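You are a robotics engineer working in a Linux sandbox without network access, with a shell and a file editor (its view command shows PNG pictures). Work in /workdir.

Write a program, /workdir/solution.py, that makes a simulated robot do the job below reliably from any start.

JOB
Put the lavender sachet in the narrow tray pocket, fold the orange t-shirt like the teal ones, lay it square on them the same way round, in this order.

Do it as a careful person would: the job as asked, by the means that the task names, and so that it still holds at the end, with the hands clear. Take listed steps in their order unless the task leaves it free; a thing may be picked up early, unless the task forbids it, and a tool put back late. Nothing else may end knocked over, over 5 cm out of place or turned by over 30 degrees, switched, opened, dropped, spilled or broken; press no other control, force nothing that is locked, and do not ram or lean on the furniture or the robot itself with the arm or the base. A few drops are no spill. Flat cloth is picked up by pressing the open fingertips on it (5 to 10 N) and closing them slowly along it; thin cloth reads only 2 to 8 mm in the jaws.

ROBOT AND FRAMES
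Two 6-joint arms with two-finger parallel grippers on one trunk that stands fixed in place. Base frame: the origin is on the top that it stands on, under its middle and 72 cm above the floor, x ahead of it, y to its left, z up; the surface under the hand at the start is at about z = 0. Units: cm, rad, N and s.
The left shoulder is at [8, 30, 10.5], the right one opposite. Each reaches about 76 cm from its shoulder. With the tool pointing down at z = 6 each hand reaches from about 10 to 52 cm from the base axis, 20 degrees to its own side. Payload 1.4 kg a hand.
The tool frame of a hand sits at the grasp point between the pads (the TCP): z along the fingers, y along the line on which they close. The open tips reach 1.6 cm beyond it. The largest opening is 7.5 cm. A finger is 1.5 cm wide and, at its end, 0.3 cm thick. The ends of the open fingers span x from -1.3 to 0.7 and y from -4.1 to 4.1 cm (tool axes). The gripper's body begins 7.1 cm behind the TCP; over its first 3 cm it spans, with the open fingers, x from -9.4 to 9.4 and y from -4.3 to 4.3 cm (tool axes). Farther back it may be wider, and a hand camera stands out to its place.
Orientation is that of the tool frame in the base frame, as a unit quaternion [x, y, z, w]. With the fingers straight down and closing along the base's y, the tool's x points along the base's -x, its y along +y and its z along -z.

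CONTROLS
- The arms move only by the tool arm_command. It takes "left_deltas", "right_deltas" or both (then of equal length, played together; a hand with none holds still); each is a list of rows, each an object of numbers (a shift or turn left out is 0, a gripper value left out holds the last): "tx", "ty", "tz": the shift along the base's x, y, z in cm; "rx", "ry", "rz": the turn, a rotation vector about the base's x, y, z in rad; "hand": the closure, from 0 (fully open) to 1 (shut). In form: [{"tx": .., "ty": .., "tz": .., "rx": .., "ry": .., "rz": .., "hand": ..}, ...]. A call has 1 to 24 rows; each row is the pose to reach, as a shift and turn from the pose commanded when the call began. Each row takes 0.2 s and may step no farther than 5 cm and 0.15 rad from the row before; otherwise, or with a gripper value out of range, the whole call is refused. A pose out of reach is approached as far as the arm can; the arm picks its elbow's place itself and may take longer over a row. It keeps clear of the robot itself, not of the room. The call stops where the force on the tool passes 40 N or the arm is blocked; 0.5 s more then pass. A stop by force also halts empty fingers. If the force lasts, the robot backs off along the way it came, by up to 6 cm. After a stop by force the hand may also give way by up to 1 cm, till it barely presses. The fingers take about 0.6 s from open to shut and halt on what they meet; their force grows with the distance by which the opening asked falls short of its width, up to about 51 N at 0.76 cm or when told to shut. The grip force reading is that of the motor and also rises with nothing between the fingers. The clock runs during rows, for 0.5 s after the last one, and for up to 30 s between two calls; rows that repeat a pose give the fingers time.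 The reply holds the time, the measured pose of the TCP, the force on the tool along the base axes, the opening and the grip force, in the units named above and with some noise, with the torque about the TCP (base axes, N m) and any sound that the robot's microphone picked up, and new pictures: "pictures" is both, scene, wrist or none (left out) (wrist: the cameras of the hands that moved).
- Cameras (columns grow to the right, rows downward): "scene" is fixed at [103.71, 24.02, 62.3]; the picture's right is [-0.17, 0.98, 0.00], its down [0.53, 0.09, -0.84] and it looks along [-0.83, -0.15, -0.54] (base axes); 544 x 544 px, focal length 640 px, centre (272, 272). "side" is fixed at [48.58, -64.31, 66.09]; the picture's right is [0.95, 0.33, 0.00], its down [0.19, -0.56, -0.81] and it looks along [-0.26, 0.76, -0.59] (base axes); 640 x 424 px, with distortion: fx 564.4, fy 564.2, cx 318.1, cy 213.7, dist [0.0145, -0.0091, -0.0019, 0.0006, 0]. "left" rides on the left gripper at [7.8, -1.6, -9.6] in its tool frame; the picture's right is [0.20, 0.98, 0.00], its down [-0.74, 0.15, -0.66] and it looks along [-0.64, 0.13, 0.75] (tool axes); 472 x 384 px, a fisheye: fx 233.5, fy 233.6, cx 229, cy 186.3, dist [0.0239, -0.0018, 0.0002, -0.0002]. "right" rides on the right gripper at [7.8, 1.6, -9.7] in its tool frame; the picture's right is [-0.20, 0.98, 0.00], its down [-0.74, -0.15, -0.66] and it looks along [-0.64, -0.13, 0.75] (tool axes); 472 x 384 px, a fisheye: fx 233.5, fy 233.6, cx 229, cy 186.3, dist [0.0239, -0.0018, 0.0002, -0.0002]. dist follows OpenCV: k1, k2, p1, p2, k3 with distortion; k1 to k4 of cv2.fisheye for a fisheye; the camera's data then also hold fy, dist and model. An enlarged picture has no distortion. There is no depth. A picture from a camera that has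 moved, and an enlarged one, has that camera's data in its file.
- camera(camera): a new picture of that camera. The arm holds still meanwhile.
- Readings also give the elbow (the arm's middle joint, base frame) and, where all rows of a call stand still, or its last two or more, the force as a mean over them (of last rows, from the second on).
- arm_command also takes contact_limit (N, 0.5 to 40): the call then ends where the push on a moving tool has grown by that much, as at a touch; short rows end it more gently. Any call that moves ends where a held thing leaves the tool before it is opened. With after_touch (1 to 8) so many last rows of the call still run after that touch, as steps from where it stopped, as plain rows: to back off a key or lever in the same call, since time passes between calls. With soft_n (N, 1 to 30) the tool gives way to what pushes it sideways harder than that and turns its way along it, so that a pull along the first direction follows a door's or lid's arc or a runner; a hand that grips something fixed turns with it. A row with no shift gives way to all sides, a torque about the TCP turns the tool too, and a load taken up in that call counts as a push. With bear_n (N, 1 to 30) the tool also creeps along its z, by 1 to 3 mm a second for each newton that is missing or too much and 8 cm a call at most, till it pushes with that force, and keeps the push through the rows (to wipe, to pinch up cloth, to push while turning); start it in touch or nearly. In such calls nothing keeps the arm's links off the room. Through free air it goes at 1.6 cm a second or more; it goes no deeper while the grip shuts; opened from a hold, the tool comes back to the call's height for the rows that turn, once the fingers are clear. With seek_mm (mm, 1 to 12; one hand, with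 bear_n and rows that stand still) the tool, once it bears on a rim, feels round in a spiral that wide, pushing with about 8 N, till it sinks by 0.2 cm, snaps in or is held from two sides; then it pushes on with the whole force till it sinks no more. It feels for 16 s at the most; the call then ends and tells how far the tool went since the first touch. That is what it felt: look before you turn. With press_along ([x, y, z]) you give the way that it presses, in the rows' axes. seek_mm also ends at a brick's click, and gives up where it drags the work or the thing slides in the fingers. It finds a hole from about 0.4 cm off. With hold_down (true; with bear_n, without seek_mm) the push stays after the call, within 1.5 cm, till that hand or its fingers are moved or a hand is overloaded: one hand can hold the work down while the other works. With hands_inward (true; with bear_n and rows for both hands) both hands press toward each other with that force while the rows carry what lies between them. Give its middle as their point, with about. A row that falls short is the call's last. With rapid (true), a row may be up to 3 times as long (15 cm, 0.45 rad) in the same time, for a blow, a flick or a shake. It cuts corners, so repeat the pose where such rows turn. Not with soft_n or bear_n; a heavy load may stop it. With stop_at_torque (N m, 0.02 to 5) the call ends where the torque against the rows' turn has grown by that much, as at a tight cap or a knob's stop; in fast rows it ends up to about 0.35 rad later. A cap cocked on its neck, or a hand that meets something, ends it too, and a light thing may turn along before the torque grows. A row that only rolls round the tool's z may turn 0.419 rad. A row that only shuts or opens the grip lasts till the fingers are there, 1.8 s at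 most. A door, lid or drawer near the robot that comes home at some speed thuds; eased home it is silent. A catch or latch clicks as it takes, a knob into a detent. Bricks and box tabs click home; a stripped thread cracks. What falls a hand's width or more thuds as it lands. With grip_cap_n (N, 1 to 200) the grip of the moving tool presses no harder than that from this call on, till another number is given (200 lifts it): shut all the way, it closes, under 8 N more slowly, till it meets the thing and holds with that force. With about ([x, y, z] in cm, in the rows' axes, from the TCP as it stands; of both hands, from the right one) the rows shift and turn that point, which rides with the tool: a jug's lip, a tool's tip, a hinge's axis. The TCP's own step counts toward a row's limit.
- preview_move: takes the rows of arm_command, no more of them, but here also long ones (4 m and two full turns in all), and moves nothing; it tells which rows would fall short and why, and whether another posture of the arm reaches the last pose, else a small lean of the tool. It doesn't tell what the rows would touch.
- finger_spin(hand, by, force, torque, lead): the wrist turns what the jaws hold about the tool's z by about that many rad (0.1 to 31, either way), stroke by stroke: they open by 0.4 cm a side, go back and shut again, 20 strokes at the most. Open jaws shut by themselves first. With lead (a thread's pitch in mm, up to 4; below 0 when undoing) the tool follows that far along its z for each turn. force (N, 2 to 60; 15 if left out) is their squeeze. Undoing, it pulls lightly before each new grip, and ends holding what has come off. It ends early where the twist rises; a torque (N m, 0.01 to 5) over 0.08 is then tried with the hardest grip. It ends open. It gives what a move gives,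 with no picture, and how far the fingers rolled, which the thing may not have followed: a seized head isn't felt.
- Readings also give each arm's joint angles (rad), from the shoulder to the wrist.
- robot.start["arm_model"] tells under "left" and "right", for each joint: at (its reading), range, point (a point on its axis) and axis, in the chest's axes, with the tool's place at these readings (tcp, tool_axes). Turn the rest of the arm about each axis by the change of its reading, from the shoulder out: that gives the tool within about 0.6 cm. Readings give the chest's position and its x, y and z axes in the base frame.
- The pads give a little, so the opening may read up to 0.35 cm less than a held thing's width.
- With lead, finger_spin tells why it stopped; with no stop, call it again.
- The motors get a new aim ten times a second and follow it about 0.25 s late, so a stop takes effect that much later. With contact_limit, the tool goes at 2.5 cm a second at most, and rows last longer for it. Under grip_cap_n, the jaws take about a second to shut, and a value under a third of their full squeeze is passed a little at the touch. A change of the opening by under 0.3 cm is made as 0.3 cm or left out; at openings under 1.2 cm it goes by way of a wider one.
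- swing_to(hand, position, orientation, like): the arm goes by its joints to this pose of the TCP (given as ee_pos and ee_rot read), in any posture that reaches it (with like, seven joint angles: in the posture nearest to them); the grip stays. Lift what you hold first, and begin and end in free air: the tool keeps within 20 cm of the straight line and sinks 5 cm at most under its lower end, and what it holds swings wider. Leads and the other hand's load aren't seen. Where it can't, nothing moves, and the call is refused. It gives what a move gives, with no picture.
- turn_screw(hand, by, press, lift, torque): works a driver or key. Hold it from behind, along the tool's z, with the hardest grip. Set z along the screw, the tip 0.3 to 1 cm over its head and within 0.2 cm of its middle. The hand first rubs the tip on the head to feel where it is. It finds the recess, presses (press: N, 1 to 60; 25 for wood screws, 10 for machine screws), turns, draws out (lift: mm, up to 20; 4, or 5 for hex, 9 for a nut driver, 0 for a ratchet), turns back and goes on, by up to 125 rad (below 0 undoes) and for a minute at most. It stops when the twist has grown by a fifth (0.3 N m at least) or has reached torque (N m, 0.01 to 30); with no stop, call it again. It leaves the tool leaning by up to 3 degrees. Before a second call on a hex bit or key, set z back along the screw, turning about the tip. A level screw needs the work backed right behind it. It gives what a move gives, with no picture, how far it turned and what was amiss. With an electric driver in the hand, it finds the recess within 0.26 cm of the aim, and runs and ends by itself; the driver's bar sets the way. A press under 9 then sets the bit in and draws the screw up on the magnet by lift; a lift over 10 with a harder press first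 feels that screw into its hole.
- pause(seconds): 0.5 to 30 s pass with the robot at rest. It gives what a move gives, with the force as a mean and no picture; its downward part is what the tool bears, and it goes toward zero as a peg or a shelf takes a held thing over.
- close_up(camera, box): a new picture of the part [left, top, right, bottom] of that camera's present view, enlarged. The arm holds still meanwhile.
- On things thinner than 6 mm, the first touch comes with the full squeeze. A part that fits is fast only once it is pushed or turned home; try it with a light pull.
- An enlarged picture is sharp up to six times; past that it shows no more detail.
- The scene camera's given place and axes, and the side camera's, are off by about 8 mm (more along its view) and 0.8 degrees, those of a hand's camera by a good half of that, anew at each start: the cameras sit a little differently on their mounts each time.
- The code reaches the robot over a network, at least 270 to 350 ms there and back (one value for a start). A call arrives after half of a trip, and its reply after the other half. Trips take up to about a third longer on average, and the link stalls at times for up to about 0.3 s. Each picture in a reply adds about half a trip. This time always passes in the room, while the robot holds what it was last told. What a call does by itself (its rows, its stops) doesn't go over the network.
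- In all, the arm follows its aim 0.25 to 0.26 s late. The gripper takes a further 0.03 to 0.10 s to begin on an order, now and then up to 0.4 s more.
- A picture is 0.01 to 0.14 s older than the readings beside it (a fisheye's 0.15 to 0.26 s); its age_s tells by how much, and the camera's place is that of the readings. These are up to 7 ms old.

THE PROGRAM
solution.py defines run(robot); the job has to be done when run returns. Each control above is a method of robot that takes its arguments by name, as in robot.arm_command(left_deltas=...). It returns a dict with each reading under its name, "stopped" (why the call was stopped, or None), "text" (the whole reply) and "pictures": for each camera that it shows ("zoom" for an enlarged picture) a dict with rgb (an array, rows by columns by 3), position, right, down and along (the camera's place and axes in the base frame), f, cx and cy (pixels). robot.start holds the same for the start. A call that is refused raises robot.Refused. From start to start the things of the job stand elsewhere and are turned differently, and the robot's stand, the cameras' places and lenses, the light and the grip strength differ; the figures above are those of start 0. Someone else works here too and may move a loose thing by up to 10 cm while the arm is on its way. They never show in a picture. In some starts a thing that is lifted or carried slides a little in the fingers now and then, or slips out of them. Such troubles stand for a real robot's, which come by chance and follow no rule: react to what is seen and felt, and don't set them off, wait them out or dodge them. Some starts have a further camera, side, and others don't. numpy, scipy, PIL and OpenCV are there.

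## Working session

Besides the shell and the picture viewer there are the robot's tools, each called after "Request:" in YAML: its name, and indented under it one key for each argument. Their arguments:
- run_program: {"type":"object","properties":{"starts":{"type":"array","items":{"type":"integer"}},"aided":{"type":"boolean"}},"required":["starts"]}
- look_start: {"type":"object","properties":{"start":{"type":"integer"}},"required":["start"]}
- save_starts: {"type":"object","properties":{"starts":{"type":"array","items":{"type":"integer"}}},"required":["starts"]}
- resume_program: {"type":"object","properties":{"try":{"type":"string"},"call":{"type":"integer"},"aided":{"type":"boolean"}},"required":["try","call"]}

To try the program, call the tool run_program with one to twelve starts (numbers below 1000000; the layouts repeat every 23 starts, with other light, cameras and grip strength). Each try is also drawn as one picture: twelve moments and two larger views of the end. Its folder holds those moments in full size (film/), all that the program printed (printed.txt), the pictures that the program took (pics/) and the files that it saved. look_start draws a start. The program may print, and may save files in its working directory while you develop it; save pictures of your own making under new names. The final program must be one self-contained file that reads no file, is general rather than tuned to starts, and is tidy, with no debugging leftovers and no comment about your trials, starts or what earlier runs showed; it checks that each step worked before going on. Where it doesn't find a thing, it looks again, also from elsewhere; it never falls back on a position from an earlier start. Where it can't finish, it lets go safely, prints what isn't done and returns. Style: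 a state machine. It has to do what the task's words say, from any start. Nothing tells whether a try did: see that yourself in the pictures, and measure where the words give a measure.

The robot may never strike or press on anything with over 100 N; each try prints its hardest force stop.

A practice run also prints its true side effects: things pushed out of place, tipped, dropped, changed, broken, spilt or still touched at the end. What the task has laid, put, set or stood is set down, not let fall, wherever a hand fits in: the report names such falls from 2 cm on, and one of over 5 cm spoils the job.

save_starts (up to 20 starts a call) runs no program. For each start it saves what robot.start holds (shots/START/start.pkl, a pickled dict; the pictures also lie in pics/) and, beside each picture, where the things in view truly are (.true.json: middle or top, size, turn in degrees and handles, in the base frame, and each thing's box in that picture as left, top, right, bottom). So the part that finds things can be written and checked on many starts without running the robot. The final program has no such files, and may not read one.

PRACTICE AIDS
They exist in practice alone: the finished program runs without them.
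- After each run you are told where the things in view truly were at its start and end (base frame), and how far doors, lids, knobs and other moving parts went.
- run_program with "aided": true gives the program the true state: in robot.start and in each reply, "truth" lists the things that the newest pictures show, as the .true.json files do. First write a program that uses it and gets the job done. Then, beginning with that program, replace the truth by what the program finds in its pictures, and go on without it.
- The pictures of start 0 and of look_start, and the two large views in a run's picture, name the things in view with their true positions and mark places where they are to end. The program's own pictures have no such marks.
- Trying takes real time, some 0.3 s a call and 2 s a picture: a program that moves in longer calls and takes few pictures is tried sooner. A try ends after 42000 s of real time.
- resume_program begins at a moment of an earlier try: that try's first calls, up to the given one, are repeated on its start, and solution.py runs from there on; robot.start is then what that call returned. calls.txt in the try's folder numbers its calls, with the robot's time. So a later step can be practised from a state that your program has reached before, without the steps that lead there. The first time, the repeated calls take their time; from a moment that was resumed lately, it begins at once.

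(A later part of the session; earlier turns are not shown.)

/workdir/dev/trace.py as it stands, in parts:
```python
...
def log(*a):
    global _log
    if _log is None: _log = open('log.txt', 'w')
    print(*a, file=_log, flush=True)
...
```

View /tmp/a.png

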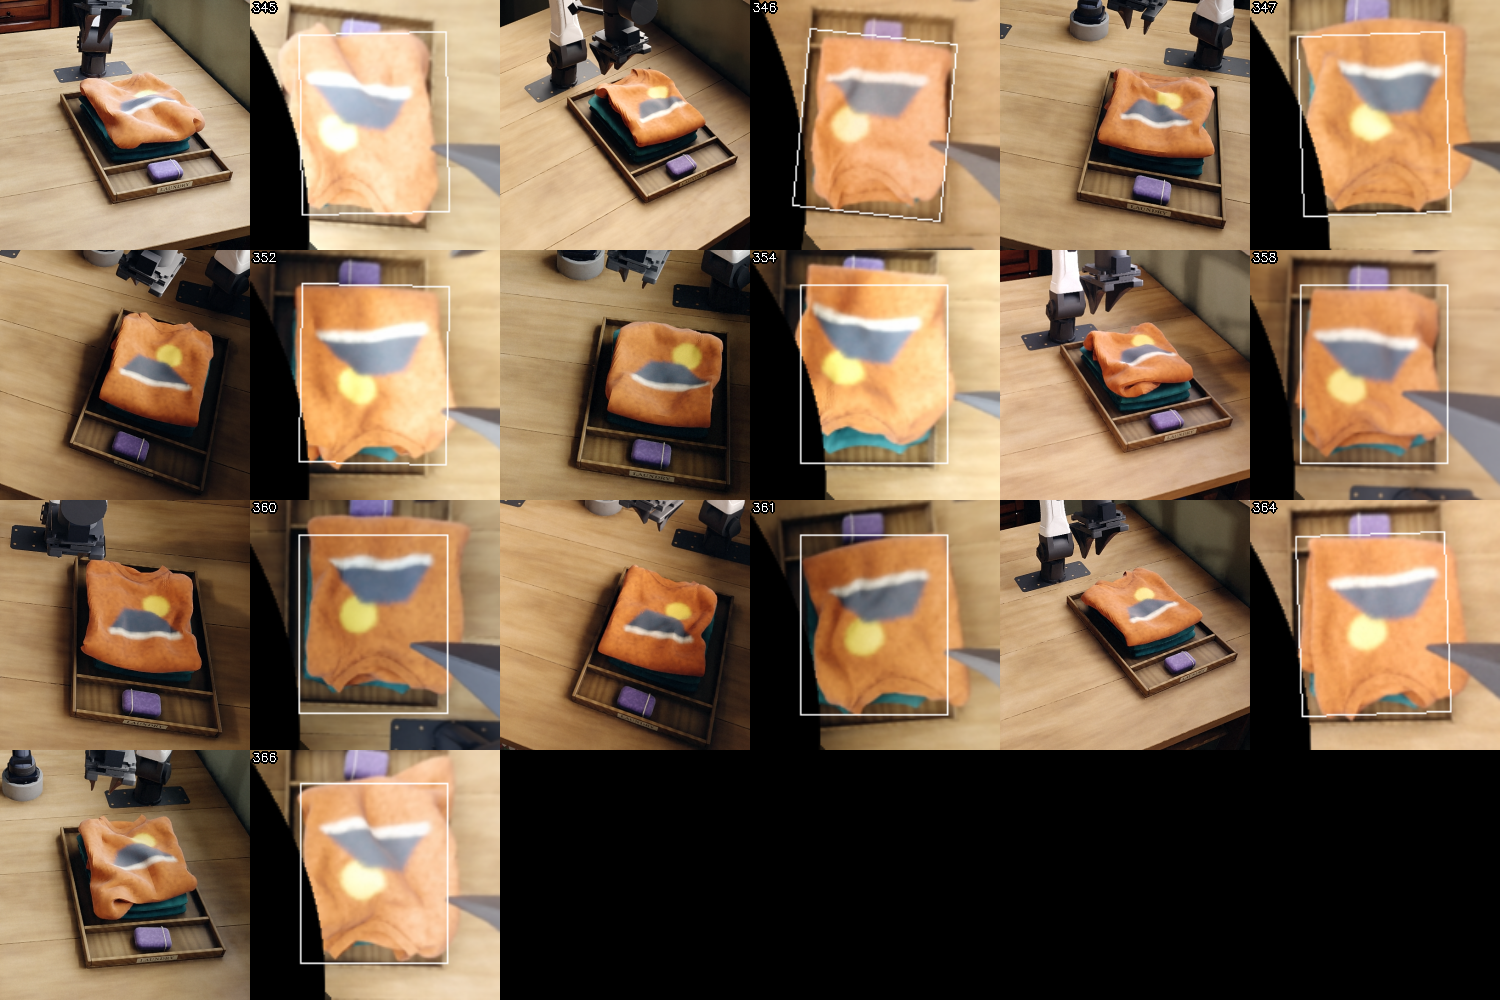

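```bash
cd /workdir && for r in 031 032 033; do for d in runs/${r}_start*; do python - "$d" <<'E'
import sys,json
d=sys.argv[1]
try:
    L=open(d+'/log.txt').read().splitlines(); E=json.loads([l for l in L if l.startswith('END')][-1][4:])
except Exception as e:
    sys.exit()
s=[t for t in E if 'orange' in t['name']]
if s: s=s[0]; print(d[5:], {k:s[k] for k in s if k not in('corners','own_corners','neck','name','box')})
E
done; done | cut -c1-200 | head -40; python - <<'E'
import json
L=open('/workdir/runs/031_start327/log.txt').read().splitlines(); E=json.loads([l for l in L if l.startswith('END')][-1][4:])
for t in E: print(t)
E
```

```text
031_start322 {'centre': [32.0, 29.6, 6.4], 'top_z': 9.5, 'lies_open': 0.26}
031_start325 {'centre': [25.4, 10.6, 2.5], 'top_z': 9.1, 'lies_open': 0.42}
031_start326 {'centre': [32.6, 30.0, 6.4], 'top_z': 9.5, 'lies_open': 0.25}
031_start327 {'centre': [34.4, 26.7, 6.4], 'top_z': 9.9, 'lies_open': 0.26}
031_start328 {'centre': [30.5, 29.6, 6.3], 'top_z': 9.2, 'lies_open': 0.25}
031_start330 {'centre': [31.0, 30.2, 6.3], 'top_z': 9.4, 'lies_open': 0.27}
031_start332 {'centre': [34.3, 24.2, 6.3], 'top_z': 9.3, 'lies_open': 0.26}
031_start333 {'centre': [31.0, 30.3, 6.3], 'top_z': 9.6, 'lies_open': 0.28}
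031_start334 {'centre': [30.3, 40.2, 6.5], 'top_z': 9.0, 'lies_open': 0.26}
031_start336 {'centre': [30.3, 35.7, 6.4], 'top_z': 9.8, 'lies_open': 0.26}
031_start339 {'centre': [30.1, 38.9, 6.3], 'top_z': 8.9, 'lies_open': 0.26}
031_start342 {'centre': [30.1, 41.9, 6.7], 'top_z': 9.9, 'lies_open': 0.24}
032_start345 {'centre': [32.9, 31.1, 6.6], 'top_z': 9.6, 'lies_open': 0.28}
032_start346 {'centre': [29.7, 36.6, 6.5], 'top_z': 9.5, 'lies_open': 0.25}
032_start347 {'centre': [32.3, 20.4, 6.3], 'top_z': 9.4, 'lies_open': 0.29}
032_start352 {'centre': [32.2, 20.1, 6.3], 'top_z': 9.6, 'lies_open': 0.26}
032_start354 {'centre': [33.1, 19.2, 6.6], 'top_z': 10.4, 'lies_open': 0.25}
032_start358 {'centre': [27.1, 39.1, 6.6], 'top_z': 10.1, 'lies_open': 0.25}
032_start360 {'centre': [27.2, 43.8, 6.3], 'top_z': 9.6, 'lies_open': 0.27}
032_start361 {'centre': [37.1, 22.9, 6.3], 'top_z': 9.4, 'lies_open': 0.26}
032_start364 {'centre': [31.9, 40.4, 6.2], 'top_z': 8.5, 'lies_open': 0.29}
032_start366 {'centre': [32.4, 19.2, 6.6], 'top_z': 9.9, 'lies_open': 0.28}
033_start368 {'centre': [32.0, 30.7, 6.5], 'top_z': 10.2, 'lies_open': 0.27}
033_start371 {'centre': [33.2, 30.6, 6.5], 'top_z': 10.6, 'lies_open': 0.28}
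033_start372 {'centre': [32.4, 29.6, 6.2], 'top_z': 9.0, 'lies_open': 0.29}
033_start373 {'centre': [35.0, 25.4, 6.2], 'top_z': 8.9, 'lies_open': 0.27}
033_start374 {'centre': [30.9, 29.9, 6.3], 'top_z': 10.1, 'lies_open': 0.27}
033_start376 {'centre': [32.1, 28.3, 6.4], 'top_z': 9.5, 'lies_open': 0.26}
033_start378 {'centre': [32.9, -22.5, 3.2], 'top_z': 11.1, 'lies_open': 0.21}
033_start379 {'centre': [30.7, 29.2, 6.4], 'top_z': 10.4, 'lies_open': 0.29}
033_start380 {'centre': [30.7, 40.2, 6.2], 'top_z': 9.6, 'lies_open': 0.29}
033_start382 {'centre': [31.2, 35.9, 6.4], 'top_z': 9.7, 'lies_open': 0.24}
033_start385 {'centre': [30.0, 40.2, 6.3], 'top_z': 9.6, 'lies_open': 0.25}
033_start388 {'centre': [30.3, 40.2, 6.6], 'top_z': 10.2, 'lies_open': 0.25}
{'name': 'lavender sachet', 'centre': [49.8, 26.1, 1.7], 'size': [6.2, 4.0, 2.2], 'yaw': 89.0, 'tilt': 0, 'foot_top_z': [0.6, 2.8]}
{'name': 'narrow tray pocket', 'top': [49.8, 25.5, 0.6], 'size': [22.4, 5.8], 'yaw': 87.0}
{'name': 'orange t-shirt', 'centre': [34.4, 26.7, 6.4], 'corners': [[22.8, 18.1, 5.7], [43.0, 17.6, 5.6], [43.5, 34.9, 6.8], [23.5, 34.6, 5.4]], 'top_z': 9.9, 'own_corners': [[26.7, 25.1, 5.6], [28.4, 29.8, 5.3], [31.3, 31.7, 6.1], [30.1, 19.1, 5.1]], 'lies_open': 0.26, 'neck': [22.9, 26.8, 4.9]}
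{'name': 'folded teal t-shirt', 'centre': [33.4, 26.1, 3.7], 'size': [18.9, 22.9, 2.1], 'yaw': 88.0, 'tilt': 0, 'foot_top_z': [2.7, 4.8]}
{'name': 'folded teal t-shirt', 'centre': [33.2, 26.7, 1.6], 'size': [18.9, 22.9, 2.1], 'yaw': 87.0, 'tilt': 0, 'foot_top_z': [0.4, 2.8]}
{'name': 'laundry tray', 'centre': [36.6, 26.2, 1.2], 'size': [24.0, 33.6, 2.4], 'yaw': 87.0, 'tilt': 0, 'foot_top_z': [0.0, 2.4]}
```

```bash
cd /workdir && cat src/a_kin.py src/b_arms.py
```

```text
"""Puts the sachet in the tray's pocket, then spreads, folds and stacks the t-shirt.

Lengths are in cm, angles in rad, and the position of a hand is that of its fingertips.
"""
import math
from collections import Counter, namedtuple

import cv2
import numpy as np
from scipy import ndimage
from scipy.spatial.transform import Rotation


class Trouble(Exception):
    """A step did not go as planned."""


class Slipped(Trouble):
    """What a hand held has left its fingers."""


class Interrupted(Trouble):
    """The controller ended a move early, with nothing in the way."""


# ---------------------------------------------------------------- geometry

HANDS = ('left', 'right')
SIDE = {'left': 1.0, 'right': -1.0}
OTHER = {'left': 'right', 'right': 'left'}
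DOWN = np.diag([-1.0, 1.0, -1.0])
UP = np.array([0.0, 0.0, 1.0])


def wrap(a):
    return (a + math.pi) % (2 * math.pi) - math.pi


def norm(v):
    return np.linalg.norm(v, axis=-1)


def unit(v):
    return np.asarray(v, float) / (norm(v) + 1e-9)


def angle(v):
    return math.atan2(v[1], v[0])


def heading(a):
    return np.array([math.cos(a), math.sin(a)])


def left_of(v):
    return np.array([-v[1], v[0]])


def at(xy, z):
    return np.array([xy[0], xy[1], z], float)


def turn(vector):
    return Rotation.from_rotvec(vector).as_matrix()


def turn_between(start, end):
    return Rotation.from_matrix(end @ start.T).as_rotvec()


def lean(R, toward, by):
    """R with the fingers swung toward a level direction."""
    return turn([by * toward[1], -by * toward[0], 0.0]) @ R


def tool(yaw):
    """Fingers straight down, the camera looking along `yaw` and the jaws closing across it."""
    return turn([0, 0, yaw]) @ DOWN


class Frame:
    """Level axes: s runs along `along`, t to its left."""

    def __init__(self, origin, along):
        self.origin, self.along = np.asarray(origin, float), unit(along)
        self.across = left_of(self.along)

    def point(self, s, t=0.0):
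        return self.origin + s * self.along + t * self.across

    def s(self, xy):
        return (xy - self.origin) @ self.along

    def t(self, xy):
        return (xy - self.origin) @ self.across

    def covers(self, xy, size, margin=0.0):
        return (abs(self.s(xy)) < size[0] / 2 + margin) & (abs(self.t(xy)) < size[1] / 2 + margin)


# ---------------------------------------------------------------- reach and clearance

BASE = {'left': np.array([6.0, 30.0]), 'right': np.array([6.0, -30.0])}
UPPER, FORE, BEND, WRIST, TOOL_Z, TOOL_X, TIP = 26.4, 25.22, 0.2402, 7.4, 18.23, 4.41, 1.6
Q_LOW = np.array([-2.4, -1.45, 0.3, -1.49, -1.45, -2.0])
Q_HIGH = np.array([2.4, 2.0, 2.8, 1.49, 1.45, 2.0])

# Spheres that cover the left arm: link, place in the link's axes, radius. The last two are its camera.
SPHERES = np.array([
    (0, 0, 0, -8.5, 4.6), (0, 2.5, 0, 0.6, 4.7), (0, 7.9, 0, -4.1, 1.9),
    (1, 0, 0, 3.1, 5.1), (1, 0.6, 0, 8.7, 3.7), (1, 0, 0, 15, 3.6), (1, 0, 0, 20, 3.4), (1, 0, 0, 26.4, 4.3),
    (2, -4, 0, 5, 3.3), (2, -3, 0, 10, 3.3), (2, -2, 0, 15, 2.8), (2, -1, 0, 20, 2.6),
    (2, 0, 3, 25.2, 3), (2, 0, -3, 25.2, 3),
    (3, -4, 0, 2.5, 2.8), (3, -4.7, 0, 7.4, 2.8), (3, -8.5, 0, 7.6, 3), (4, 0, 0, 0.5, 3), (4, 0, 0, 4.2, 2.8),
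    (5, 0, 2.6, -1.4, 0.7), (5, 0, -2.6, -1.4, 0.7), (5, -2.4, 3, -4.6, 1.4), (5, -2.4, -3, -4.6, 1.4),
    (5, -7.6, 2.9, -9.8, 2.1), (5, -7.6, -2.9, -9.8, 2.1), (5, -1.2, 3.3, -9.4, 2), (5, -1.2, -3.3, -9.4, 2),
    (5, 3.7, -1.1, -14.3, 1.3), (5, 7.7, -1.7, -12, 1.8)])
LINK, RADIUS = SPHERES[:, 0].astype(int), SPHERES[:, 4]
WHOLE_ARM, SHOULDER, GRIPPER, GRIPPER_BODY = slice(None), slice(0, 6), slice(-10, None), slice(-6, None)


def small_turns():
    """Rotations of growing size, finely spaced at first."""
    fine, coarse = (np.mgrid[-n:n + 1, -n:n + 1, -n:n + 1].reshape(3, -1).T * step for n, step in ((7, 0.035), (14, 0.11)))
    vectors = np.vstack([fine, coarse[norm(coarse) > 0.25]])
    return turn(vectors[np.argsort(norm(vectors), kind='stable')[:12000]])


NUDGES = small_turns()


def azimuth(hand, p):
    return angle(np.asarray(p[:2]) - BASE[hand])


def droop(hand, p):
    """How far an arm that reaches to p bends down under its weight, which its readings don't show."""
    return 3.3e-4 * norm(p[:2] - BASE[hand]) ** 2


def off_base(hand, p):
    """The position nearest p that is far enough from the arm's base, and from the trunk, for a hand at that height."""
    for centre, least in ((BASE[hand], min(10.5 + 0.35 * p[2], 14.0)), (np.zeros(2), 11.0)):
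        p = at(centre + unit(p[:2] - centre) * max(norm(p[:2] - centre), least), p[2])
    return p


def clear_of_base(y, by):
    """The least x at which a place at this y lies that far from the right arm's base."""
    return BASE['right'][0] + math.sqrt(max(by ** 2 - (y - BASE['right'][1]) ** 2, 0))


def farthest_x(hand, y, z):
    """How far ahead a hand gets at this y and z."""
    radius = 2.0 + math.sqrt(74.0 ** 2 - (z - 10.5) ** 2)
    return BASE[hand][0] + math.sqrt(radius ** 2 - (y - BASE[hand][1]) ** 2)


def joints(hand, p, R):
    """Joint angles for fingertip poses of any leading shape; zero where the wrist is over the base."""
    wrist = p - TOOL_Z * R[..., 2] - TOOL_X * R[..., 0]
    offset, z = wrist[..., :2] - BASE[hand], R[..., 2]
    yaw, radius = np.arctan2(offset[..., 1], offset[..., 0]), norm(offset)
    c, s = np.cos(yaw), np.sin(yaw)
    side = np.arcsin(np.clip(c * z[..., 1] - s * z[..., 0], -1, 1))
    pitch = (np.arctan2(c * z[..., 0] + s * z[..., 1], z[..., 2]) + 1) % (2 * math.pi) - 1
    r, h = radius - WRIST * np.sin(pitch) - 2.0, wrist[..., 2] - WRIST * np.cos(pitch) - 10.5
    elbow = np.arccos(np.clip((r * r + h * h - UPPER ** 2 - FORE ** 2) / (2 * UPPER * FORE), -1, 1))
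    shoulder = np.arctan2(r, h) - np.arctan2(FORE * np.sin(elbow), UPPER + FORE * np.cos(elbow))
    unrolled = np.stack([np.cos(pitch) * c, np.cos(pitch) * s, -np.sin(pitch)], -1)
    roll = np.arctan2(-(unrolled * R[..., 1]).sum(-1), (unrolled * R[..., 0]).sum(-1))
    return np.stack([yaw, shoulder, elbow, pitch - shoulder - elbow - BEND, side, roll], -1) * (radius > 3.0)[..., None]


def spheres(hand, p, R):
    """Centres of the spheres that cover an arm."""
    q = joints(hand, p, R)
    c, s, o = np.cos(q[..., 0]), np.sin(q[..., 0]), np.zeros_like(q[..., 0])
    out, left, up = np.stack([c, s, o], -1), np.stack([-s, c, o], -1), np.stack([o, o, o + 1], -1)

    def pitched(a):
        cos, sin = np.cos(a)[..., None], np.sin(a)[..., None]
        return np.stack([cos * out - sin * up, left, sin * out + cos * up], -1)

    axes = [pitched(a) for a in (o, q[..., 1], q[..., 1:3].sum(-1), q[..., 1:4].sum(-1) + BEND)]
    axes += [np.stack([axes[3][..., 0], np.cross(R[..., 2], axes[3][..., 0]), R[..., 2]], -1), R + 0 * axes[0]]
    origins = [at(BASE[hand], 10.5) + 0 * out]
    for step in (2 * out, UPPER * axes[1][..., 2], FORE * axes[2][..., 2], WRIST * axes[3][..., 2]):
        origins.append(origins[-1] + step)
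    origins.append(p + 0 * out)
    local = SPHERES[:, 1:4].copy()
    local[-2:, 1] *= SIDE[hand]
    return np.stack(origins, -2)[..., LINK, :] + (np.stack(axes, -3)[..., LINK, :, :] @ local[..., None])[..., 0]


def gap(a, b, part_a=WHOLE_ARM, part_b=WHOLE_ARM):
    """Least distance between two sets of spheres."""
    a, b = a[..., part_a, :], b[..., part_b, :]
    squared = (a * a).sum(-1)[..., :, None] + (b * b).sum(-1)[..., None, :] - 2 * a @ np.swapaxes(b, -1, -2)
    return (np.sqrt(np.maximum(squared, 0)) - RADIUS[part_a, None] - RADIUS[part_b]).min((-1, -2))


def attitudes(inward, tilt=0.0, dip=0.0, loose=False, turned=(-1, 1), firm=1.0):
    """Orientations that close about along `inward`, each with a cost.

    The hand leans across its jaws by about `tilt`, and along them by `dip`, which lowers the outer finger; if `loose`, by about that.
    `turned` lists the sides (+1: left of `inward`) to which its camera may look.
    """
    swerves = [0, -0.12, 0.12, -0.25, 0.25, -0.45, 0.45, -0.7, 0.7, -1.0, 1.0]
    dips = dip + np.arange(-1.0, 0.7, 0.2) if loose else [dip]
    swerve, side, t, d = (v.ravel() for v in np.meshgrid(swerves, turned, np.arange(-0.8, 0.81, 0.1), dips))
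    yaw = angle(inward) + swerve + side * math.pi / 2
    R = Rotation.from_euler('ZXY', np.c_[yaw, -side * d, -t]).as_matrix() @ DOWN
    cost = firm * abs(swerve) + 0.8 * abs(t - tilt) + 1.5 * np.maximum(-t, 0) * (not loose) + 1.5 * abs(d - dip)
    return R, cost


class Space:
    """Tells which hand poses are within reach and clear of the robot, the table, what stands on it and a wall beside it."""

    def __init__(self):
        self.blocks, self.wall = [], np.inf

    def height(self, xy):
        z = np.zeros(xy.shape[:-1])
        for frame, size in self.blocks:
            z = np.maximum(z, size[2] * frame.covers(xy, size, 1.5))
        return z

    def allows(self, hand, p, R, margin=0.0, other=None):
        q = joints(hand, p, R)
        ok = ((q > Q_LOW + margin) & (q < Q_HIGH - margin)).all(-1)
        if ok.any():
            c = spheres(hand, np.broadcast_to(p, R.shape[:-1])[ok], R[ok])
            body, pole = c[:, GRIPPER_BODY], np.where(c[..., 2] - RADIUS < 10, 6.0, 3.5)
            clear = gap(c, c, GRIPPER, SHOULDER) > 1.3 + 15 * margin
            clear &= ((norm(c[..., :2]) - RADIUS > pole) & (c[..., 1] + RADIUS < self.wall)).all(-1)
            clear &= (body[..., 2] - RADIUS[GRIPPER_BODY] > self.height(body[..., :2]) + 0.3).all(-1)
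            if other is not None:
                clear &= gap(c, other[ok] if other.ndim == 3 else other) > 1.2 + 15 * margin
            ok[ok] = clear
        return ok

    def fit(self, hand, p, R, margin=0.0, other=None):
        """An allowed orientation near R: leant outward if that helps, else turned any way."""
        leant = turn(np.arange(0, 2.2, 0.025)[:, None] * at(-left_of(heading(azimuth(hand, p))), 0)) @ R
        q = joints(hand, p, leant)
        R = leant[((q > Q_LOW + margin) & (q < Q_HIGH - margin))[:, 1:4].all(-1).argmax()]
        for nudges in np.split(NUDGES, [1, 100, 500, 1500, 3500, 7000]):
            ok = self.allows(hand, p, nudges @ R, margin, other)
            if ok.any():
                return nudges[ok.argmax()] @ R
        raise Trouble(f'the {hand} hand cannot reach {np.round(p, 1)}')

    def choose(self, wishes, other=None):
        """The cheapest orientations that suit one or both hands. wishes: hand -> (positions, orientations, costs)."""
        options = {}
        for hand, (positions, R, cost) in wishes.items():
            cost = cost + 0.05 * abs(joints(hand, positions[0], R)[:, 5])
            for p in positions:
                ok = self.allows(hand, p, R, 0.03, other)
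                R, cost = R[ok], cost[ok]
                if not len(R):
                    raise Trouble(f'the {hand} hand cannot work at {np.round(p, 1)}')
            order = np.argsort(cost)
            order = np.r_[order[:50], order[50::1 + len(order) // 60]]
            options[hand] = R[order], cost[order], spheres(hand, positions[0], R[order])
        if len(options) == 1:
            return {hand: R[0] for hand, (R, _, _) in options.items()}
        (R_left, cost_left, left), (R_right, cost_right, right) = options['left'], options['right']
        room = gap(left[:, None], right[None])
        total = np.where(room > 1.8, cost_left[:, None] + cost_right + 0.15 * np.maximum(3.5 - room, 0), np.inf)
        i, j = np.unravel_index(total.argmin(), total.shape)
        if np.isinf(total[i, j]):
            raise Trouble("the hands are in each other's way")
        return {'left': R_left[i], 'right': R_right[j]}


# ---------------------------------------------------------------- motion

# One hand's goal in a step: what is None stays as it is, and the step takes at least `rows` rows.
To = namedtuple('To', 'p R jaws rows', defaults=(None, None, None, 1))
WIDE_OPEN, STRIDE, MOST_ROWS = 7.5, 4.7, 24


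class Arms:
    """Moves the fingertips along straight lines, turning the hands where they must to stay clear."""

    def __init__(self, robot):
        self.robot, self.reading, self.space = robot, dict(robot.start, pictures=dict(robot.start['pictures'])), Space()
        self.aim = {hand: self.pose(hand) for hand in HANDS}
        self.jaws = {hand: self.width(hand) for hand in HANDS}

    def pose(self, hand):
        R = Rotation.from_quat(self.reading[hand + '_ee_rot']).as_matrix()
        return np.array(self.reading[hand + '_ee_pos'], float) + TIP * R[:, 2], R

    def width(self, hand):
        return self.reading[hand + '_grip_width']

    def choose(self, wishes):
        resting = [spheres(hand, *self.aim[hand]) for hand in HANDS if hand not in wishes]
        return self.space.choose(wishes, *resting)

    def move(self, *steps, stride=STRIDE, look=False, **options):
        """Plays steps, each a dict of hand -> To; with `look`, the hands come to rest and take pictures."""
        rows = self.plan(steps, stride)
        if look:
            rows = {hand: poses + poses[-1:] * 2 for hand, poses in rows.items()}
        done, count = 0, max(map(len, rows.values()))
        while done < count:
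            part = {hand: poses[done:done + MOST_ROWS] for hand, poses in rows.items()}
            try:
                self.send(part, options | ({'pictures': 'wrist'} if look and done + MOST_ROWS >= count else {}))
                done += MOST_ROWS
            except Interrupted:
                distances = sum(norm(np.array([row[0] for row in poses]) - self.aim[hand][0]) for hand, poses in part.items())
                done += max(distances.argmin(), 1)

    def plan(self, steps, stride=STRIDE):
        hands = [hand for hand in HANDS if any(hand in step for step in steps)]
        rows = {hand: [(*self.aim[hand], self.jaws[hand])] for hand in hands}
        for step in steps:
            start = {hand: To(*rows[hand][-1]) for hand in hands}
            goal = {hand: To(*(a if b is None else b for a, b in zip(start[hand], step.get(hand, To())))) for hand in hands}
            ends = {hand: (np.array([goal[hand].p], float), np.array([goal[hand].R])) for hand in hands}
            self.make_feasible(ends, 0.02)
            shift = {hand: ends[hand][0][0] - start[hand].p for hand in hands}
            spin = {hand: turn_between(start[hand].R, ends[hand][1][0]) for hand in hands}
            n = math.ceil(max(max(goal[hand].rows, norm(shift[hand]) / stride, norm(spin[hand]) / 0.14) for hand in hands))
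            f = np.arange(1, n + 1)[:, None] / n
            line = {hand: (start[hand].p + f * shift[hand], turn(f * spin[hand]) @ start[hand].R) for hand in hands}
            self.make_feasible(line, 0.0)
            for hand in hands:
                rows[hand] += zip(*line[hand], start[hand].jaws + f[:, 0] * (goal[hand].jaws - start[hand].jaws))
        return self.subdivided(rows)

    def make_feasible(self, poses, margin):
        """Turns the hands in rows of poses as far as needed; the arm that reaches less far gives way."""
        order = sorted(poses, key=lambda hand: -norm(poses[hand][0][-1, :2] - BASE[hand]))
        second = OTHER[order[0]]
        other = spheres(second, *poses.get(second, self.aim[second]))
        if second in poses:
            other[:, SHOULDER.stop - 1:, 2] = 1000.0
        for hand in order:
            ps, Rs = poses[hand]
            for i in np.nonzero(~self.space.allows(hand, ps, Rs, margin, other))[0]:
                Rs[i] = self.space.fit(hand, ps[i], Rs[i], margin, other[i] if other.ndim == 3 else other)
            other = spheres(hand, ps, Rs)

    @staticmethod
    def subdivided(rows):
        """Splits rows that turn farther than the robot accepts."""
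        out = {hand: [] for hand in rows}
        for i in range(1, max(map(len, rows.values()))):
            spin = {hand: turn_between(poses[i - 1][1], poses[i][1]) for hand, poses in rows.items()}
            n = max(1, *(math.ceil(norm(v) / 0.148) for v in spin.values()))
            for hand, poses in rows.items():
                (p0, R0, jaws0), (p1, _, jaws1) = poses[i - 1:i + 1]
                for f in np.arange(1, n + 1) / n:
                    out[hand].append((p0 + f * (p1 - p0), turn(f * spin[hand]) @ R0, jaws0 + f * (jaws1 - jaws0)))
        return out

    def send(self, rows, options):
        deltas = {}
        for hand, poses in rows.items():
            p0, R0 = self.aim[hand]
            values = [(*(p - p0 - TIP * (R - R0)[:, 2]), *turn_between(R0, R), np.clip(1 - jaws / WIDE_OPEN, 0, 1))
                      for p, R, jaws in poses]
            deltas[hand + '_deltas'] = [dict(zip(('tx', 'ty', 'tz', 'rx', 'ry', 'rz', 'hand'), map(float, v))) for v in values]
        try:
            reply = self.robot.arm_command(**deltas, **options)
            fault = reply['stopped'] or ('a hand fell short' if 'out of reach' in reply['text'] else None)
        except self.robot.Refused as refusal:
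            reply, fault = self.robot.pause(seconds=0.5), str(refusal)
        self.reading.update(reply, pictures=dict(reply.get('pictures') or {}))
        for hand, poses in rows.items():
            if fault:
                gripping = self.jaws[hand] == poses[-1][2] == 0 or self.width(hand) < 1.2
                self.aim[hand], self.jaws[hand] = self.pose(hand), 0.0 if gripping else self.width(hand)
            else:
                self.aim[hand], self.jaws[hand] = poses[-1][:2], poses[-1][2]
        if fault:
            raise (Slipped if 'left the tool' in fault else Interrupted if 'broke the call off' in fault else Trouble)(fault)
```

```bash
cd /workdir && cat src/c_see.py; cat dev/trace.py
```

```text
# ---------------------------------------------------------------- vision

SCALE = 5
CORNER = np.array([0.0, -60.0])
GRID = CORNER + np.moveaxis(np.mgrid[:76 * SCALE, :124 * SCALE], 0, -1) / SCALE


def project(picture, points):
    """Pixels of base-frame points."""
    d = (points - picture['position']).astype(np.float32)
    x, y, z = (d @ np.float32(picture[axis]) for axis in ('right', 'down', 'along'))
    if picture.get('model') == 'fisheye':
        r, k = np.hypot(x, y), picture['dist']
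        t = np.arctan2(r, z)
        scale = t * (1 + k[0] * t ** 2 + k[1] * t ** 4) / np.maximum(r, 1e-6)
    else:
        scale = 1 / np.maximum(z, 1e-3)
    return np.stack([picture['cx'] + picture['f'] * scale * x, picture['cy'] + picture['f'] * scale * y], -1).astype(np.float32)


def disc(radius):
    return cv2.getStructuringElement(cv2.MORPH_ELLIPSE, (2 * radius + 1,) * 2)


def opened(mask, radius):
    return cv2.morphologyEx(mask.astype(np.uint8), cv2.MORPH_OPEN, disc(radius)) > 0


def closed(mask, radius):
    return cv2.morphologyEx(mask.astype(np.uint8), cv2.MORPH_CLOSE, disc(radius)) > 0


def grown(mask, radius):
    return cv2.dilate(mask.astype(np.uint8), disc(radius)) > 0


def largest(mask):
    count, labels, sizes, _ = cv2.connectedComponentsWithStats(mask.astype(np.uint8))
    return labels == 1 + sizes[1:, cv2.CC_STAT_AREA].argmax() if count > 1 else np.zeros(mask.shape, bool)


def area(mask):
    return mask.sum() / SCALE ** 2


def cells(mask, z):
    """The base-frame points of a mask's cells at height z; None for no mask."""
    return None if mask is None else np.insert(GRID[mask], 2, z, 1)


def sample(values, frame, s, t):
    """Values of the grid at places in a frame."""
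    indices = (frame.point(s[..., None], t[..., None]) - CORNER) * SCALE
    return cv2.remap(np.float32(values), np.float32(indices[..., ::-1]), None, cv2.INTER_LINEAR)


def mount_error(picture, p, R, opening):
    """How far a hand's camera sits from its reading, in tool axes, judged by the fingertips. None if they don't show."""
    depth, across = np.mgrid[-30:31, -20:21] * 0.05
    width, weight = 0.14 + 0.27 * np.maximum(depth, 0), 1 / (0.6 + abs(depth))
    finger = weight * ((depth > 0) & (abs(across) < width - 0.05))
    around = weight * ((depth > -0.45) & (abs(across) < width + 0.4) & ((depth < -0.05) | (abs(across) > width + 0.05)))
    wedge = np.float32(around / around.sum() - finger / finger.sum())
    brightness = np.log(np.float32(picture['rgb'][..., 0]) + 25)
    camera = R.T @ (picture['position'] - p)
    z, y = np.mgrid[3.6:-4:-0.05, -3:3:0.05]
    normal, offset, inner = 0.02 * np.eye(3), np.zeros(3), np.s_[:-35, 22:-22]
    for side in (-1, 1):
        tip = np.array([0.3, side * (opening / 2 + 0.2), 0.0])
        plane = tip + np.stack([0 * z, y, z], -1)
        patch = cv2.remap(brightness, project(picture, p + plane @ R.T), None, cv2.INTER_LINEAR)
        score = cv2.filter2D(patch, -1, wedge)[inner]
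        best = np.unravel_index(score.argmax(), score.shape)
        if score[best] < 0.25:
            return None
        ray = unit(plane[inner][best] - camera)
        across_ray = np.eye(3) - np.outer(ray, ray)
        normal, offset = normal + across_ray, offset + across_ray @ (tip - camera)
    error = np.linalg.solve(normal, offset)
    return error if norm(error) < 2.5 else None


class View:
    """A picture redrawn from above on the level plane at height z. A hand's view is truest under its fingertips."""

    def __init__(self, picture, z, fingertips=None):
        self.camera, self.z = picture['position'], z
        pixels = project(picture, np.dstack([GRID, np.full(GRID.shape[:2], z)]))
        self.seen = ((pixels > 1) & (pixels < np.array(picture['rgb'].shape[1::-1]) - 2)).all(-1)
        self.distance = np.full(GRID.shape[:2], 15.0)
        if fingertips is not None:
            self.distance = norm(GRID - fingertips[:2])
            self.seen &= self.distance < 30
        if picture.get('model') == 'fisheye':
            self.seen &= norm(pixels - [picture['cx'], picture['cy']]) < 1.05 * picture['f']
        smooth = cv2.GaussianBlur(np.float32(picture['rgb']) / 255, (0, 0), 0.7)
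        self.rgb = cv2.remap(smooth, pixels, None, cv2.INTER_LINEAR)
        self.light, self.red, self.yellow = np.moveaxis(cv2.cvtColor(self.rgb, cv2.COLOR_RGB2Lab), -1, 0)
        self.warm = self.seen & (self.yellow > 6) & (self.light > 20) & (self.red > -10)

    def glare(self, where):
        """The share of a part of the view that is too bright for the camera."""
        part = self.warm & where
        return np.mean(self.rgb[part, 0] > 0.99) if part.any() else 0.0

    def patch(self, colour, least_area):
        """The largest patch in which `colour` is positive, or None."""
        mask = largest(closed(opened(self.seen & (colour > 0), 1), 5))
        return ndimage.binary_fill_holes(mask) if area(mask) > least_area else None

    def sachet(self):
        """Frame along the lavender sachet, or None."""
        wood = np.median(self.yellow[self.warm]) if self.warm.any() else 20.0
        purple = np.minimum(self.red - 5, 0.5 * self.red - self.yellow - 12)
        core = self.patch(purple, 5)
        if core is None:
            return None
        cool = np.minimum(0.3 * (wood - 20), 3) + 0.3 * self.red - self.yellow
        lit = grown(core, 12) & (self.light > 0.5 * np.median(self.light[core]))
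        mask = self.patch(np.where(lit, np.minimum(cool, self.red - 2), -1), 12)
        if mask is None or area(mask) > 60:
            return None
        centre, (a, b), degrees = cv2.minAreaRect(np.float32(GRID[opened(mask, 2)]))
        return Frame(centre, heading(math.radians(degrees + 90 * (a < b))))

    def pile(self):
        """Frame at the middle of the teal pile's far edge, pointing away from the robot, or None."""
        mask = self.patch(-self.red - 0.2 * self.yellow - 7, 80)
        if mask is None:
            return None
        points = GRID[mask]
        cut = grown(~self.seen, 2)[mask]
        frame = Frame(points.mean(0), [1, 0])
        for _ in range(3):
            s, t = frame.s(points), frame.t(points)
            far = np.median([s[abs(t - lane) < 0.3].max(initial=-99) for lane in np.arange(-4, 4.1, 0.5)])
            rows = [(row - far, abs(s - row) < 0.25) for row in far - np.arange(3.5, 20.0, 0.5)]
            middles = [(row, (t[on].max() + t[on].min()) / 2) for row, on in rows
                       if on.any() and not cut[on].any() and np.ptp(t[on]) > 14]
            if len(middles) < 8:
                return None
            slope, offset = np.polyfit(*np.transpose(middles), 1)
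            frame = Frame(frame.point(far, offset), frame.along + slope * frame.across)
        return frame

    def pocket(self, guess):
        """Frame across the tray's pocket, fitted to its two long walls, or None. Their tops are lighter than their insides."""
        s, t = np.mgrid[-6:6.01:0.1, -9:9.01:0.4]
        light = np.where(self.seen, np.log(self.light + 8), np.nan)
        width, best, found = 58, 0.1, None
        shifts = s[width // 2 + 2:-width // 2 - 2, 0]
        for swerve in np.arange(-0.15, 0.151, 0.01):
            frame = Frame(guess.origin, guess.along + swerve * guess.across)
            patch = sample(light, frame, s, t)
            rise = np.nan_to_num(np.clip(patch[4:] - patch[:-4], -0.15, 0.15)).mean(1)
            near, far = -rise[:-width], rise[width:]
            score = np.minimum(near + far, 3 * np.minimum(near, far) + 0.05) * (abs(shifts) < 2.2)
            if score.max() > best:
                best, found = score.max(), Frame(frame.point(shifts[score.argmax()]), frame.along)
        return found

    def table_edge(self, y):
        """The x at which the table top ends around this y, or else the farthest x in sight."""
        strip = abs(GRID[0, :, 1] - y) < 14
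        light, seen = np.log(self.light[:, strip] + 5), self.seen[:, strip]
        for row in range(47 * SCALE, len(GRID) - SCALE):
            columns = seen[row + SCALE]
            if columns.sum() < 3 * SCALE:
                break
            before, after = np.median(light[row - 6:row, columns], 0), light[row + 1:row + SCALE, columns].max(0)
            if np.median(before - after) > 0.1:
                break
        return GRID[row, 0, 0]

    def shirt(self, table):
        """Mask of the orange shirt, or None if it can't be told from the wood. `table` masks the open table."""
        if area(self.warm & table) < 60:
            return None
        bright = np.percentile(self.light[self.warm & table], 70)
        clipped = np.clip(2 * self.glare(table) - 0.7, 0, 1)
        tone = cv2.GaussianBlur((1 - 0.8 * clipped) * self.red + (0.15 + 0.65 * clipped) * self.yellow, (0, 0), 0.8)
        values = tone[self.warm & table & (self.light > 0.65 * bright)]
        wood, orange = np.percentile(values, [8, 98])
        for _ in range(6):
            limit = wood + max(0.42 * (orange - wood), 5.5)
            if area(values > limit) < 8:
                return None
            wood, orange = np.median(values[values <= limit]), np.median(values[values > limit])
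        limit += 0.22 * clipped * (orange - wood)
        sure = opened(self.warm & (self.light > np.where(table, 0.25, 0.72) * bright) & (tone > limit), 1)
        sure &= largest(grown(sure & table, 6)) | ~table
        # Glare gives cloth and wood the same colour; there the cloth's shadow line decides.
        glare = self.rgb[..., 0] > 0.955 * np.percentile(self.rgb[..., 0][self.warm], 99.8)
        doubtful = grown(sure, 2) | (self.warm & grown(glare, 2) & grown(sure, 18))
        markers = np.where(sure, 2, np.where(doubtful, 0, 1)).astype(np.int32)
        cv2.watershed((self.rgb * 255).astype(np.uint8), markers)
        return ndimage.binary_fill_holes(largest(opened(closed(markers == 2, 2), 2)))


class Outline:
    """The shirt's outline, pieced together from the views taken since it was last touched."""

    def __init__(self):
        self.cloth, self.seen = np.zeros((2, *GRID.shape[:2]), bool)
        self.distance = np.full(GRID.shape[:2], np.inf)

    def add(self, view, table):
        cloth = view.shirt(table)
        if cloth is None:
            return
        known = cloth | (view.seen & ~grown(table & opened(~view.warm, 2), 2))
        self.seen |= view.seen
        better = known & (view.distance <= self.distance)
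        self.cloth[better], self.distance[better] = cloth[better], view.distance[better]

    def rim(self, wanted):
        """The best seen of the outline's points for which `wanted` holds."""
        bare = ~self.cloth & np.isfinite(self.distance)
        rim = largest(opened(self.cloth, 2)) & grown(opened(bare, 2), 2)
        points, distance = GRID[rim], self.distance[rim]
        keep = wanted(points)
        return points[keep & (distance < distance[keep].min() + 9)] if keep.any() else points[keep]

    def corner(self, outward, near, radius):
        """The point within `radius` of `near` that lies farthest outward, or None."""
        points = self.rim(lambda p: norm(p - near) < radius)
        if len(points) < 10:
            return None
        reach = points @ outward
        return points[reach > reach.max() - 0.25].mean(0)

    def edge(self, near, outward, reach=5.0, half=1.5):
        """Where the line through `near` leaves the cloth in the direction `outward`, or None."""
        frame = Frame(near, outward)
        points = self.rim(lambda p: frame.covers(p, (2 * reach, 2 * half)))
        lane = np.floor(frame.t(points) * 2.5)
        outermost = [frame.s(points[lane == i]).max() for i in np.unique(lane)]
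        return frame.point(np.median(outermost)) if len(outermost) >= 2.5 * half else None

    def middle(self, near=None, radius=4.0):
        """The middle of the cloth, or of its part around `near`."""
        points = GRID[largest(self.cloth)]
        if near is not None:
            points = points[norm(points - near) < radius]
        return points.mean(0) if len(points) else None


class Eyes:
    """Gives views from the newest pictures, with the cameras' places corrected by what has been seen."""

    def __init__(self, arms):
        self.arms, self.mount_errors, self.sightings = arms, {hand: [] for hand in HANDS}, []
        # Seen from the side or from behind, the arms hide the work, so the other fixed camera may be the better one.
        askew = {name: abs(angle(-self.picture(name)['along'])) + handicap
                 for name, handicap in (('scene', 0.0), ('side', 0.5)) if name in arms.reading['pictures']}
        self.fixed = min(askew, key=askew.get)
        self.fixed_position, self.correction = self.picture(self.fixed)['position'], np.eye(3)
        for hand in HANDS:
            self.note_mount(hand)

    def picture(self, camera, points=None):
        """A camera's picture since the last move; with points, an enlarged one of them, exposed for that part alone."""
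        robot, pictures, key = self.arms.robot, self.arms.reading['pictures'], camera if points is None else (camera, 'enlarged')
        if key not in pictures and points is None:
            pictures[key] = robot.camera(camera=camera)['pictures'][camera]
        elif key not in pictures:
            whole = self.picture(camera)
            pixels, size = project(whole, points), np.array(whole['rgb'].shape[1::-1])
            box = *np.clip(pixels.min(0), 0, size - 61), *np.clip(pixels.max(0), 60, size - 1)
            pictures[key] = robot.close_up(camera=camera, box=[int(v) for v in box])['pictures']['zoom']
        return pictures[key] | {name: np.array(pictures[key][name], float) for name in ('position', 'right', 'down', 'along')}

    def forget(self):
        self.arms.reading['pictures'] = {}

    def note_mount(self, hand):
        error = mount_error(self.picture(hand), *self.arms.pose(hand), self.arms.width(hand)) if self.arms.jaws[hand] > 2 else None
        if error is not None:
            self.mount_errors[hand].append(error)

    def hand(self, hand, z, part=None):
        """The view from a hand, or an enlarged one of the part of the table that `part` masks."""
        if part is None:
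            self.note_mount(hand)
        picture, (p, R) = self.picture(hand, cells(part, z)), self.arms.pose(hand)
        picture['position'] += R @ np.median(self.mount_errors[hand] or [np.zeros(3)], 0) - droop(hand, p) * UP
        return View(picture, z, p)

    def scene_turn(self):
        """The small turn of the fixed camera that best explains where the hands found what it showed."""
        seen, found, weights = map(np.array, zip(*self.sightings, *((axis, axis, 0.15) for axis in np.eye(3))))
        misfit = 0.0
        for _ in range(3):
            rotation = Rotation.align_vectors(found, seen, weights / (1 + (misfit / 0.03) ** 2))[0]
            misfit = norm(rotation.apply(seen) - found)
        return rotation.as_matrix()

    def scene(self, z, part=None):
        """The view from the fixed camera, or an enlarged one of the part of the table that `part` masks."""
        self.correction = self.scene_turn()
        points = None if part is None else self.fixed_position + (cells(part, z) - self.fixed_position) @ self.correction
        picture = self.picture(self.fixed, points)
        return View(picture | {axis: self.correction @ picture[axis] for axis in ('right', 'down', 'along')}, z)

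    def calibrate(self, seen, found, z, weight=1.0):
        """Takes a point at height z as the fixed camera last showed it and as a hand's camera found it."""
        seen, found = (at(xy, z) - self.fixed_position for xy in (seen, found))
        if norm(seen - found) < 7.0:
            self.sightings.append((unit(seen @ self.correction), unit(found), weight))


# ================= dev trace (not part of the final program)
import json, os, time, traceback
_log = None
def log(*a):
    global _log
    if _log is None: _log = open('log.txt', 'w')
    print(*a, file=_log, flush=True)
def start_no(): return int(os.getcwd().split('start')[-1].split('_')[0])
r1 = lambda v: np.round(np.asarray(v, float), 1).tolist()
class Stop(BaseException): pass
LIMIT = 260
DEV = {'truth': [], 'calls': 0}
def true(name, top=False):
    c = [t for t in DEV['truth'] if name in t['name']]
    return max(c, key=lambda t: t.get('centre', [0, 0, 0])[2]) if c else None

_send = Arms.send
def send(self, rows, options):
    t = time.time(); n = max(map(len, rows.values()))
    g = gap(*(spheres(h, *(tuple(np.array([r[k] for r in rows[h]]) for k in (0, 1)) if h in rows else self.aim[h])) for h in HANDS)).min()
    try: _send(self, rows, options)
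    except Trouble as e:
        log('  FAULT', e, '|', self.reading['text'][:300].replace('\n', ' ')); raise
    finally:
        r = self.reading
        if r.get('truth'): DEV['truth'] = r['truth']
        log(f"[{r['time_s']:.1f} real {time.time() - t:.0f}] n{n} gap{g:.1f}", *(f"{h[0]} cmd{r1(rows[h][-1][0])} at{r1(self.pose(h)[0])} Fz{r[h + '_force'][2]} w{self.width(h)}" for h in rows), '/'.join(r.get('pictures') or ()) if options.get('pictures') else '')
    if r['time_s'] > LIMIT: raise Stop
Arms.send = send

class Counted:
    def __init__(self, robot): self._r = robot; self.start = robot.start; self.Refused = robot.Refused
    def _call(self, name, k):
        DEV['calls'] += 1; r = getattr(self._r, name)(**k)
        if r.get('truth'): DEV['truth'] = r['truth']
        if r.get('pictures'):
            log('  PIC', DEV['calls'], DEV.get('tag') or DEV.get('state'), k.get('camera', '-'), *r['pictures'])
            if name == 'close_up' and k['camera'] not in HANDS and true('orange'): log('TRUTH', DEV.get('tag') or DEV.get('state'), DEV['job'].arms.reading['time_s'], DEV['calls'], json.dumps(true('orange')))
        return r
    def arm_command(self, **k): return self._call('arm_command', k)
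    def close_up(self, **k): return self._call('close_up', k)
    def pause(self, **k): return self._call('pause', k)
    def camera(self, **k): return self._call('camera', k)

def film(job, tag, points, camera='side'):
    pics = job.arms.robot.start['pictures']; camera = camera if camera in pics else 'scene'
    p = dict(pics[camera]); p['position'] = np.array(p['position']); u = project(p, np.array(points, float)); size = np.array(p['rgb'].shape[1::-1])
    DEV['tag'] = tag; job.arms.robot.close_up(camera=camera, box=[int(v) for v in (*np.clip(u.min(0), 0, size - 61), *np.clip(u.max(0), 60, size - 1))]); DEV['tag'] = None

_close = Handling.look_closely
def look_closely(self, hand, grip, z=0.2, farther=0.0):
    seen = grip.point; o = _close(self, hand, grip, z, farther); s = true('orange'); R = self.arms.aim[hand][1]; err = ''
    if grip.corner and s:
        oc = np.array(s['own_corners'])[:, :2]; i = norm(oc - grip.point).argmin(); err = f'corner{i} scene_err {r1(seen - oc[i])} wrist_err {r1(grip.point - oc[i])}'
    log('  GRIP', hand, r1(grip.point), 'moved', r1(grip.point - seen), err, 'yaw', round(math.degrees(angle(-R[:, 0]))), 'z', np.round(R[:, 2], 2).tolist()); return o
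Handling.look_closely = look_closely

_pile = Job.set_pile
def set_pile(self, pile):
    _pile(self, pile); t = true('teal'); po = true('pocket')
    if t and po:
        f = Frame(t['centre'][:2], heading(math.radians(t['yaw'] - 90))); c = pile.point(-PILE[0] / 2)
        log('  PILE err s', r1(f.s(c)), 't', r1(f.t(c)), 'yaw', r1(math.degrees(wrap(angle(pile.along) - angle(f.along)))), 'pocket', r1(f.s(self.pocket.origin) - f.s(np.array(po['top'][:2]))))
Job.set_pile = set_pile

_measure = Job.measure
def measure(self, outline):
    c = _measure(self, outline); s = true('orange')
    log('  MEASURE hem', r1(self.shirt.origin), 'dir', r1(math.degrees(angle(self.shirt.along))), 'flat', c, 'area', round(area(outline.cloth)),
        'neck s,t', s and r1([self.shirt.s(np.array(s['neck'][:2])), self.shirt.t(np.array(s['neck'][:2]))]))
    return c
Job.measure = measure

_half = Job.half_width
def half_width(self, outline, hand, stations):
    v = _half(self, outline, hand, stations); log('  half_width', hand, stations, v and r1(v)); return v
Job.half_width = half_width

_extents = Job.extents
def extents(frame, points):
    v = _extents(frame, points); log('  extents', r1(v)); return v
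Job.extents = staticmethod(extents)

_collar = Job.collar_points
def collar_points(self, outline, frame):
    v = _collar(self, outline, frame); log('  collar', [r1([frame.s(p), frame.t(p)]) for p in v.values()]); return v
Job.collar_points = collar_points

_pocket = Job.find_pocket
def find_pocket(self):
    _pocket(self); po = true('pocket')
    if po:
        f = Frame(po['top'][:2], heading(math.radians(po['yaw'] - 90))); log('  POCKET err s', r1(f.s(self.pocket.origin)), 'yaw', r1(math.degrees(wrap(angle(self.pocket.along) - angle(f.along)))))
Job.find_pocket = find_pocket

_hem = Job.hem_middle
def hem_middle(self, outline):
    p = _hem(self, outline); log('  HEM', r1([self.shirt.s(p), self.shirt.t(p)])); return p
Job.hem_middle = hem_middle

_table = Job.find_table
def find_table(self):
    _table(self); log('  EDGE', r1(self.table_edge))
Job.find_table = find_table

_sh = Job.shoulders
def shoulders(self, outline, collar):
    v = _sh(self, outline, collar); log('  SHOULDERS', [r1([self.shirt.s(p), self.shirt.t(p)]) for p in v.values()]); return v
Job.shoulders = shoulders

_cal = Eyes.calibrate
def calibrate(self, seen, found, z, weight=1.0):
    s = true('orange'); err = ''
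    if s and z < 1:
        oc = np.array(s['own_corners'] + [s['neck']])[:, :2]; i = norm(oc - found).argmin(); err = f'corner{i} wrist_err {r1(found - oc[i])}'
    log('  CAL', r1(seen), 'moved', r1(found - seen), 'w', weight, err); _cal(self, seen, found, z, weight)
Eyes.calibrate = calibrate

def att(R):
    return f"yaw{round(math.degrees(angle(-R[:, 0])))} z{np.round(R[:, 2], 2).tolist()} y{np.round(R[:, 1], 2).tolist()}"

_pinch = Handling.pinch
def pinch(self, grips, **k):
    try: return _pinch(self, grips, **k)
    finally:
        if k: log('  BLIND', *(f"{h[0]} st{r1([self.shirt.s(g.point), self.shirt.t(g.point)])} off{r1(norm(np.atleast_1d(g.offset)))} rock{g.rock:.2f} {att(self.arms.aim[h][1])}" for h, g in grips.items()))
Handling.pinch = pinch

def traced(name):
    f = getattr(Job, name)
    def g(self):
        DEV['state'] = name; log('STATE', name, 'frame', self.shirt and r1([*self.shirt.origin, math.degrees(angle(self.shirt.along))]))
        try: return f(self)
        except Trouble as e: log('TROUBLE', name, e); DEV['touched'] = True; raise
        except Exception: log('CRASH', traceback.format_exc()); raise
    g.__name__ = name; setattr(Job, name, g)

def verdict():
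    s, t, sa, po = true('orange'), true('teal'), true('sachet'), true('pocket')
    if not (s and t): return
    f = Frame(t['centre'][:2], heading(math.radians(t['yaw'] - 90))); q = np.array(s['corners'] + s['own_corners'] + [s['neck']])
    log('END', json.dumps(DEV['truth'])); t0 = DEV['teal0']
    log('TEAL moved', r1(np.array(t['centre']) - t0['centre']), t['yaw'] - t0['yaw'])
    log('VERDICT s', r1(f.s(q[:4, :2])), 't', r1(f.t(q[:4, :2])), 'top', s['top_z'], 'neck', r1([f.s(q[8, :2]), f.t(q[8, :2]), q[8, 2]]), 'own', [r1([f.s(p[:2]), f.t(p[:2]), p[2]]) for p in q[4:8]])

def variants(job, n): pass

def run(robot):
    DEV['truth'] = robot.start.get('truth', []); DEV['teal0'] = true('teal')
    try:
        job = DEV['job'] = Job(Counted(robot)); variants(job, start_no()); log('CAMERA', job.eyes.fixed)
        for name in ('survey', 'stow_sachet', 'check_sachet', 'take_first_sleeve', 'spread_by_sleeves', 'spread_by_hem', 'check_flat', 'sight_shirt', 'fold_sides', 'fold_in_half', 'check_fold', 'stack', 'check_stack', 'unfold'):
            if name in vars(Job) and getattr(Job, name).__qualname__.startswith('Job') or name in DEV.get('retrace', ()): traced(name)
        job.run()
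    except Stop: log('STOP'); print('time limit')
    except Exception as e: log('CRASH', traceback.format_exc()); print('crash', str(e)[:80])
    verdict()
```

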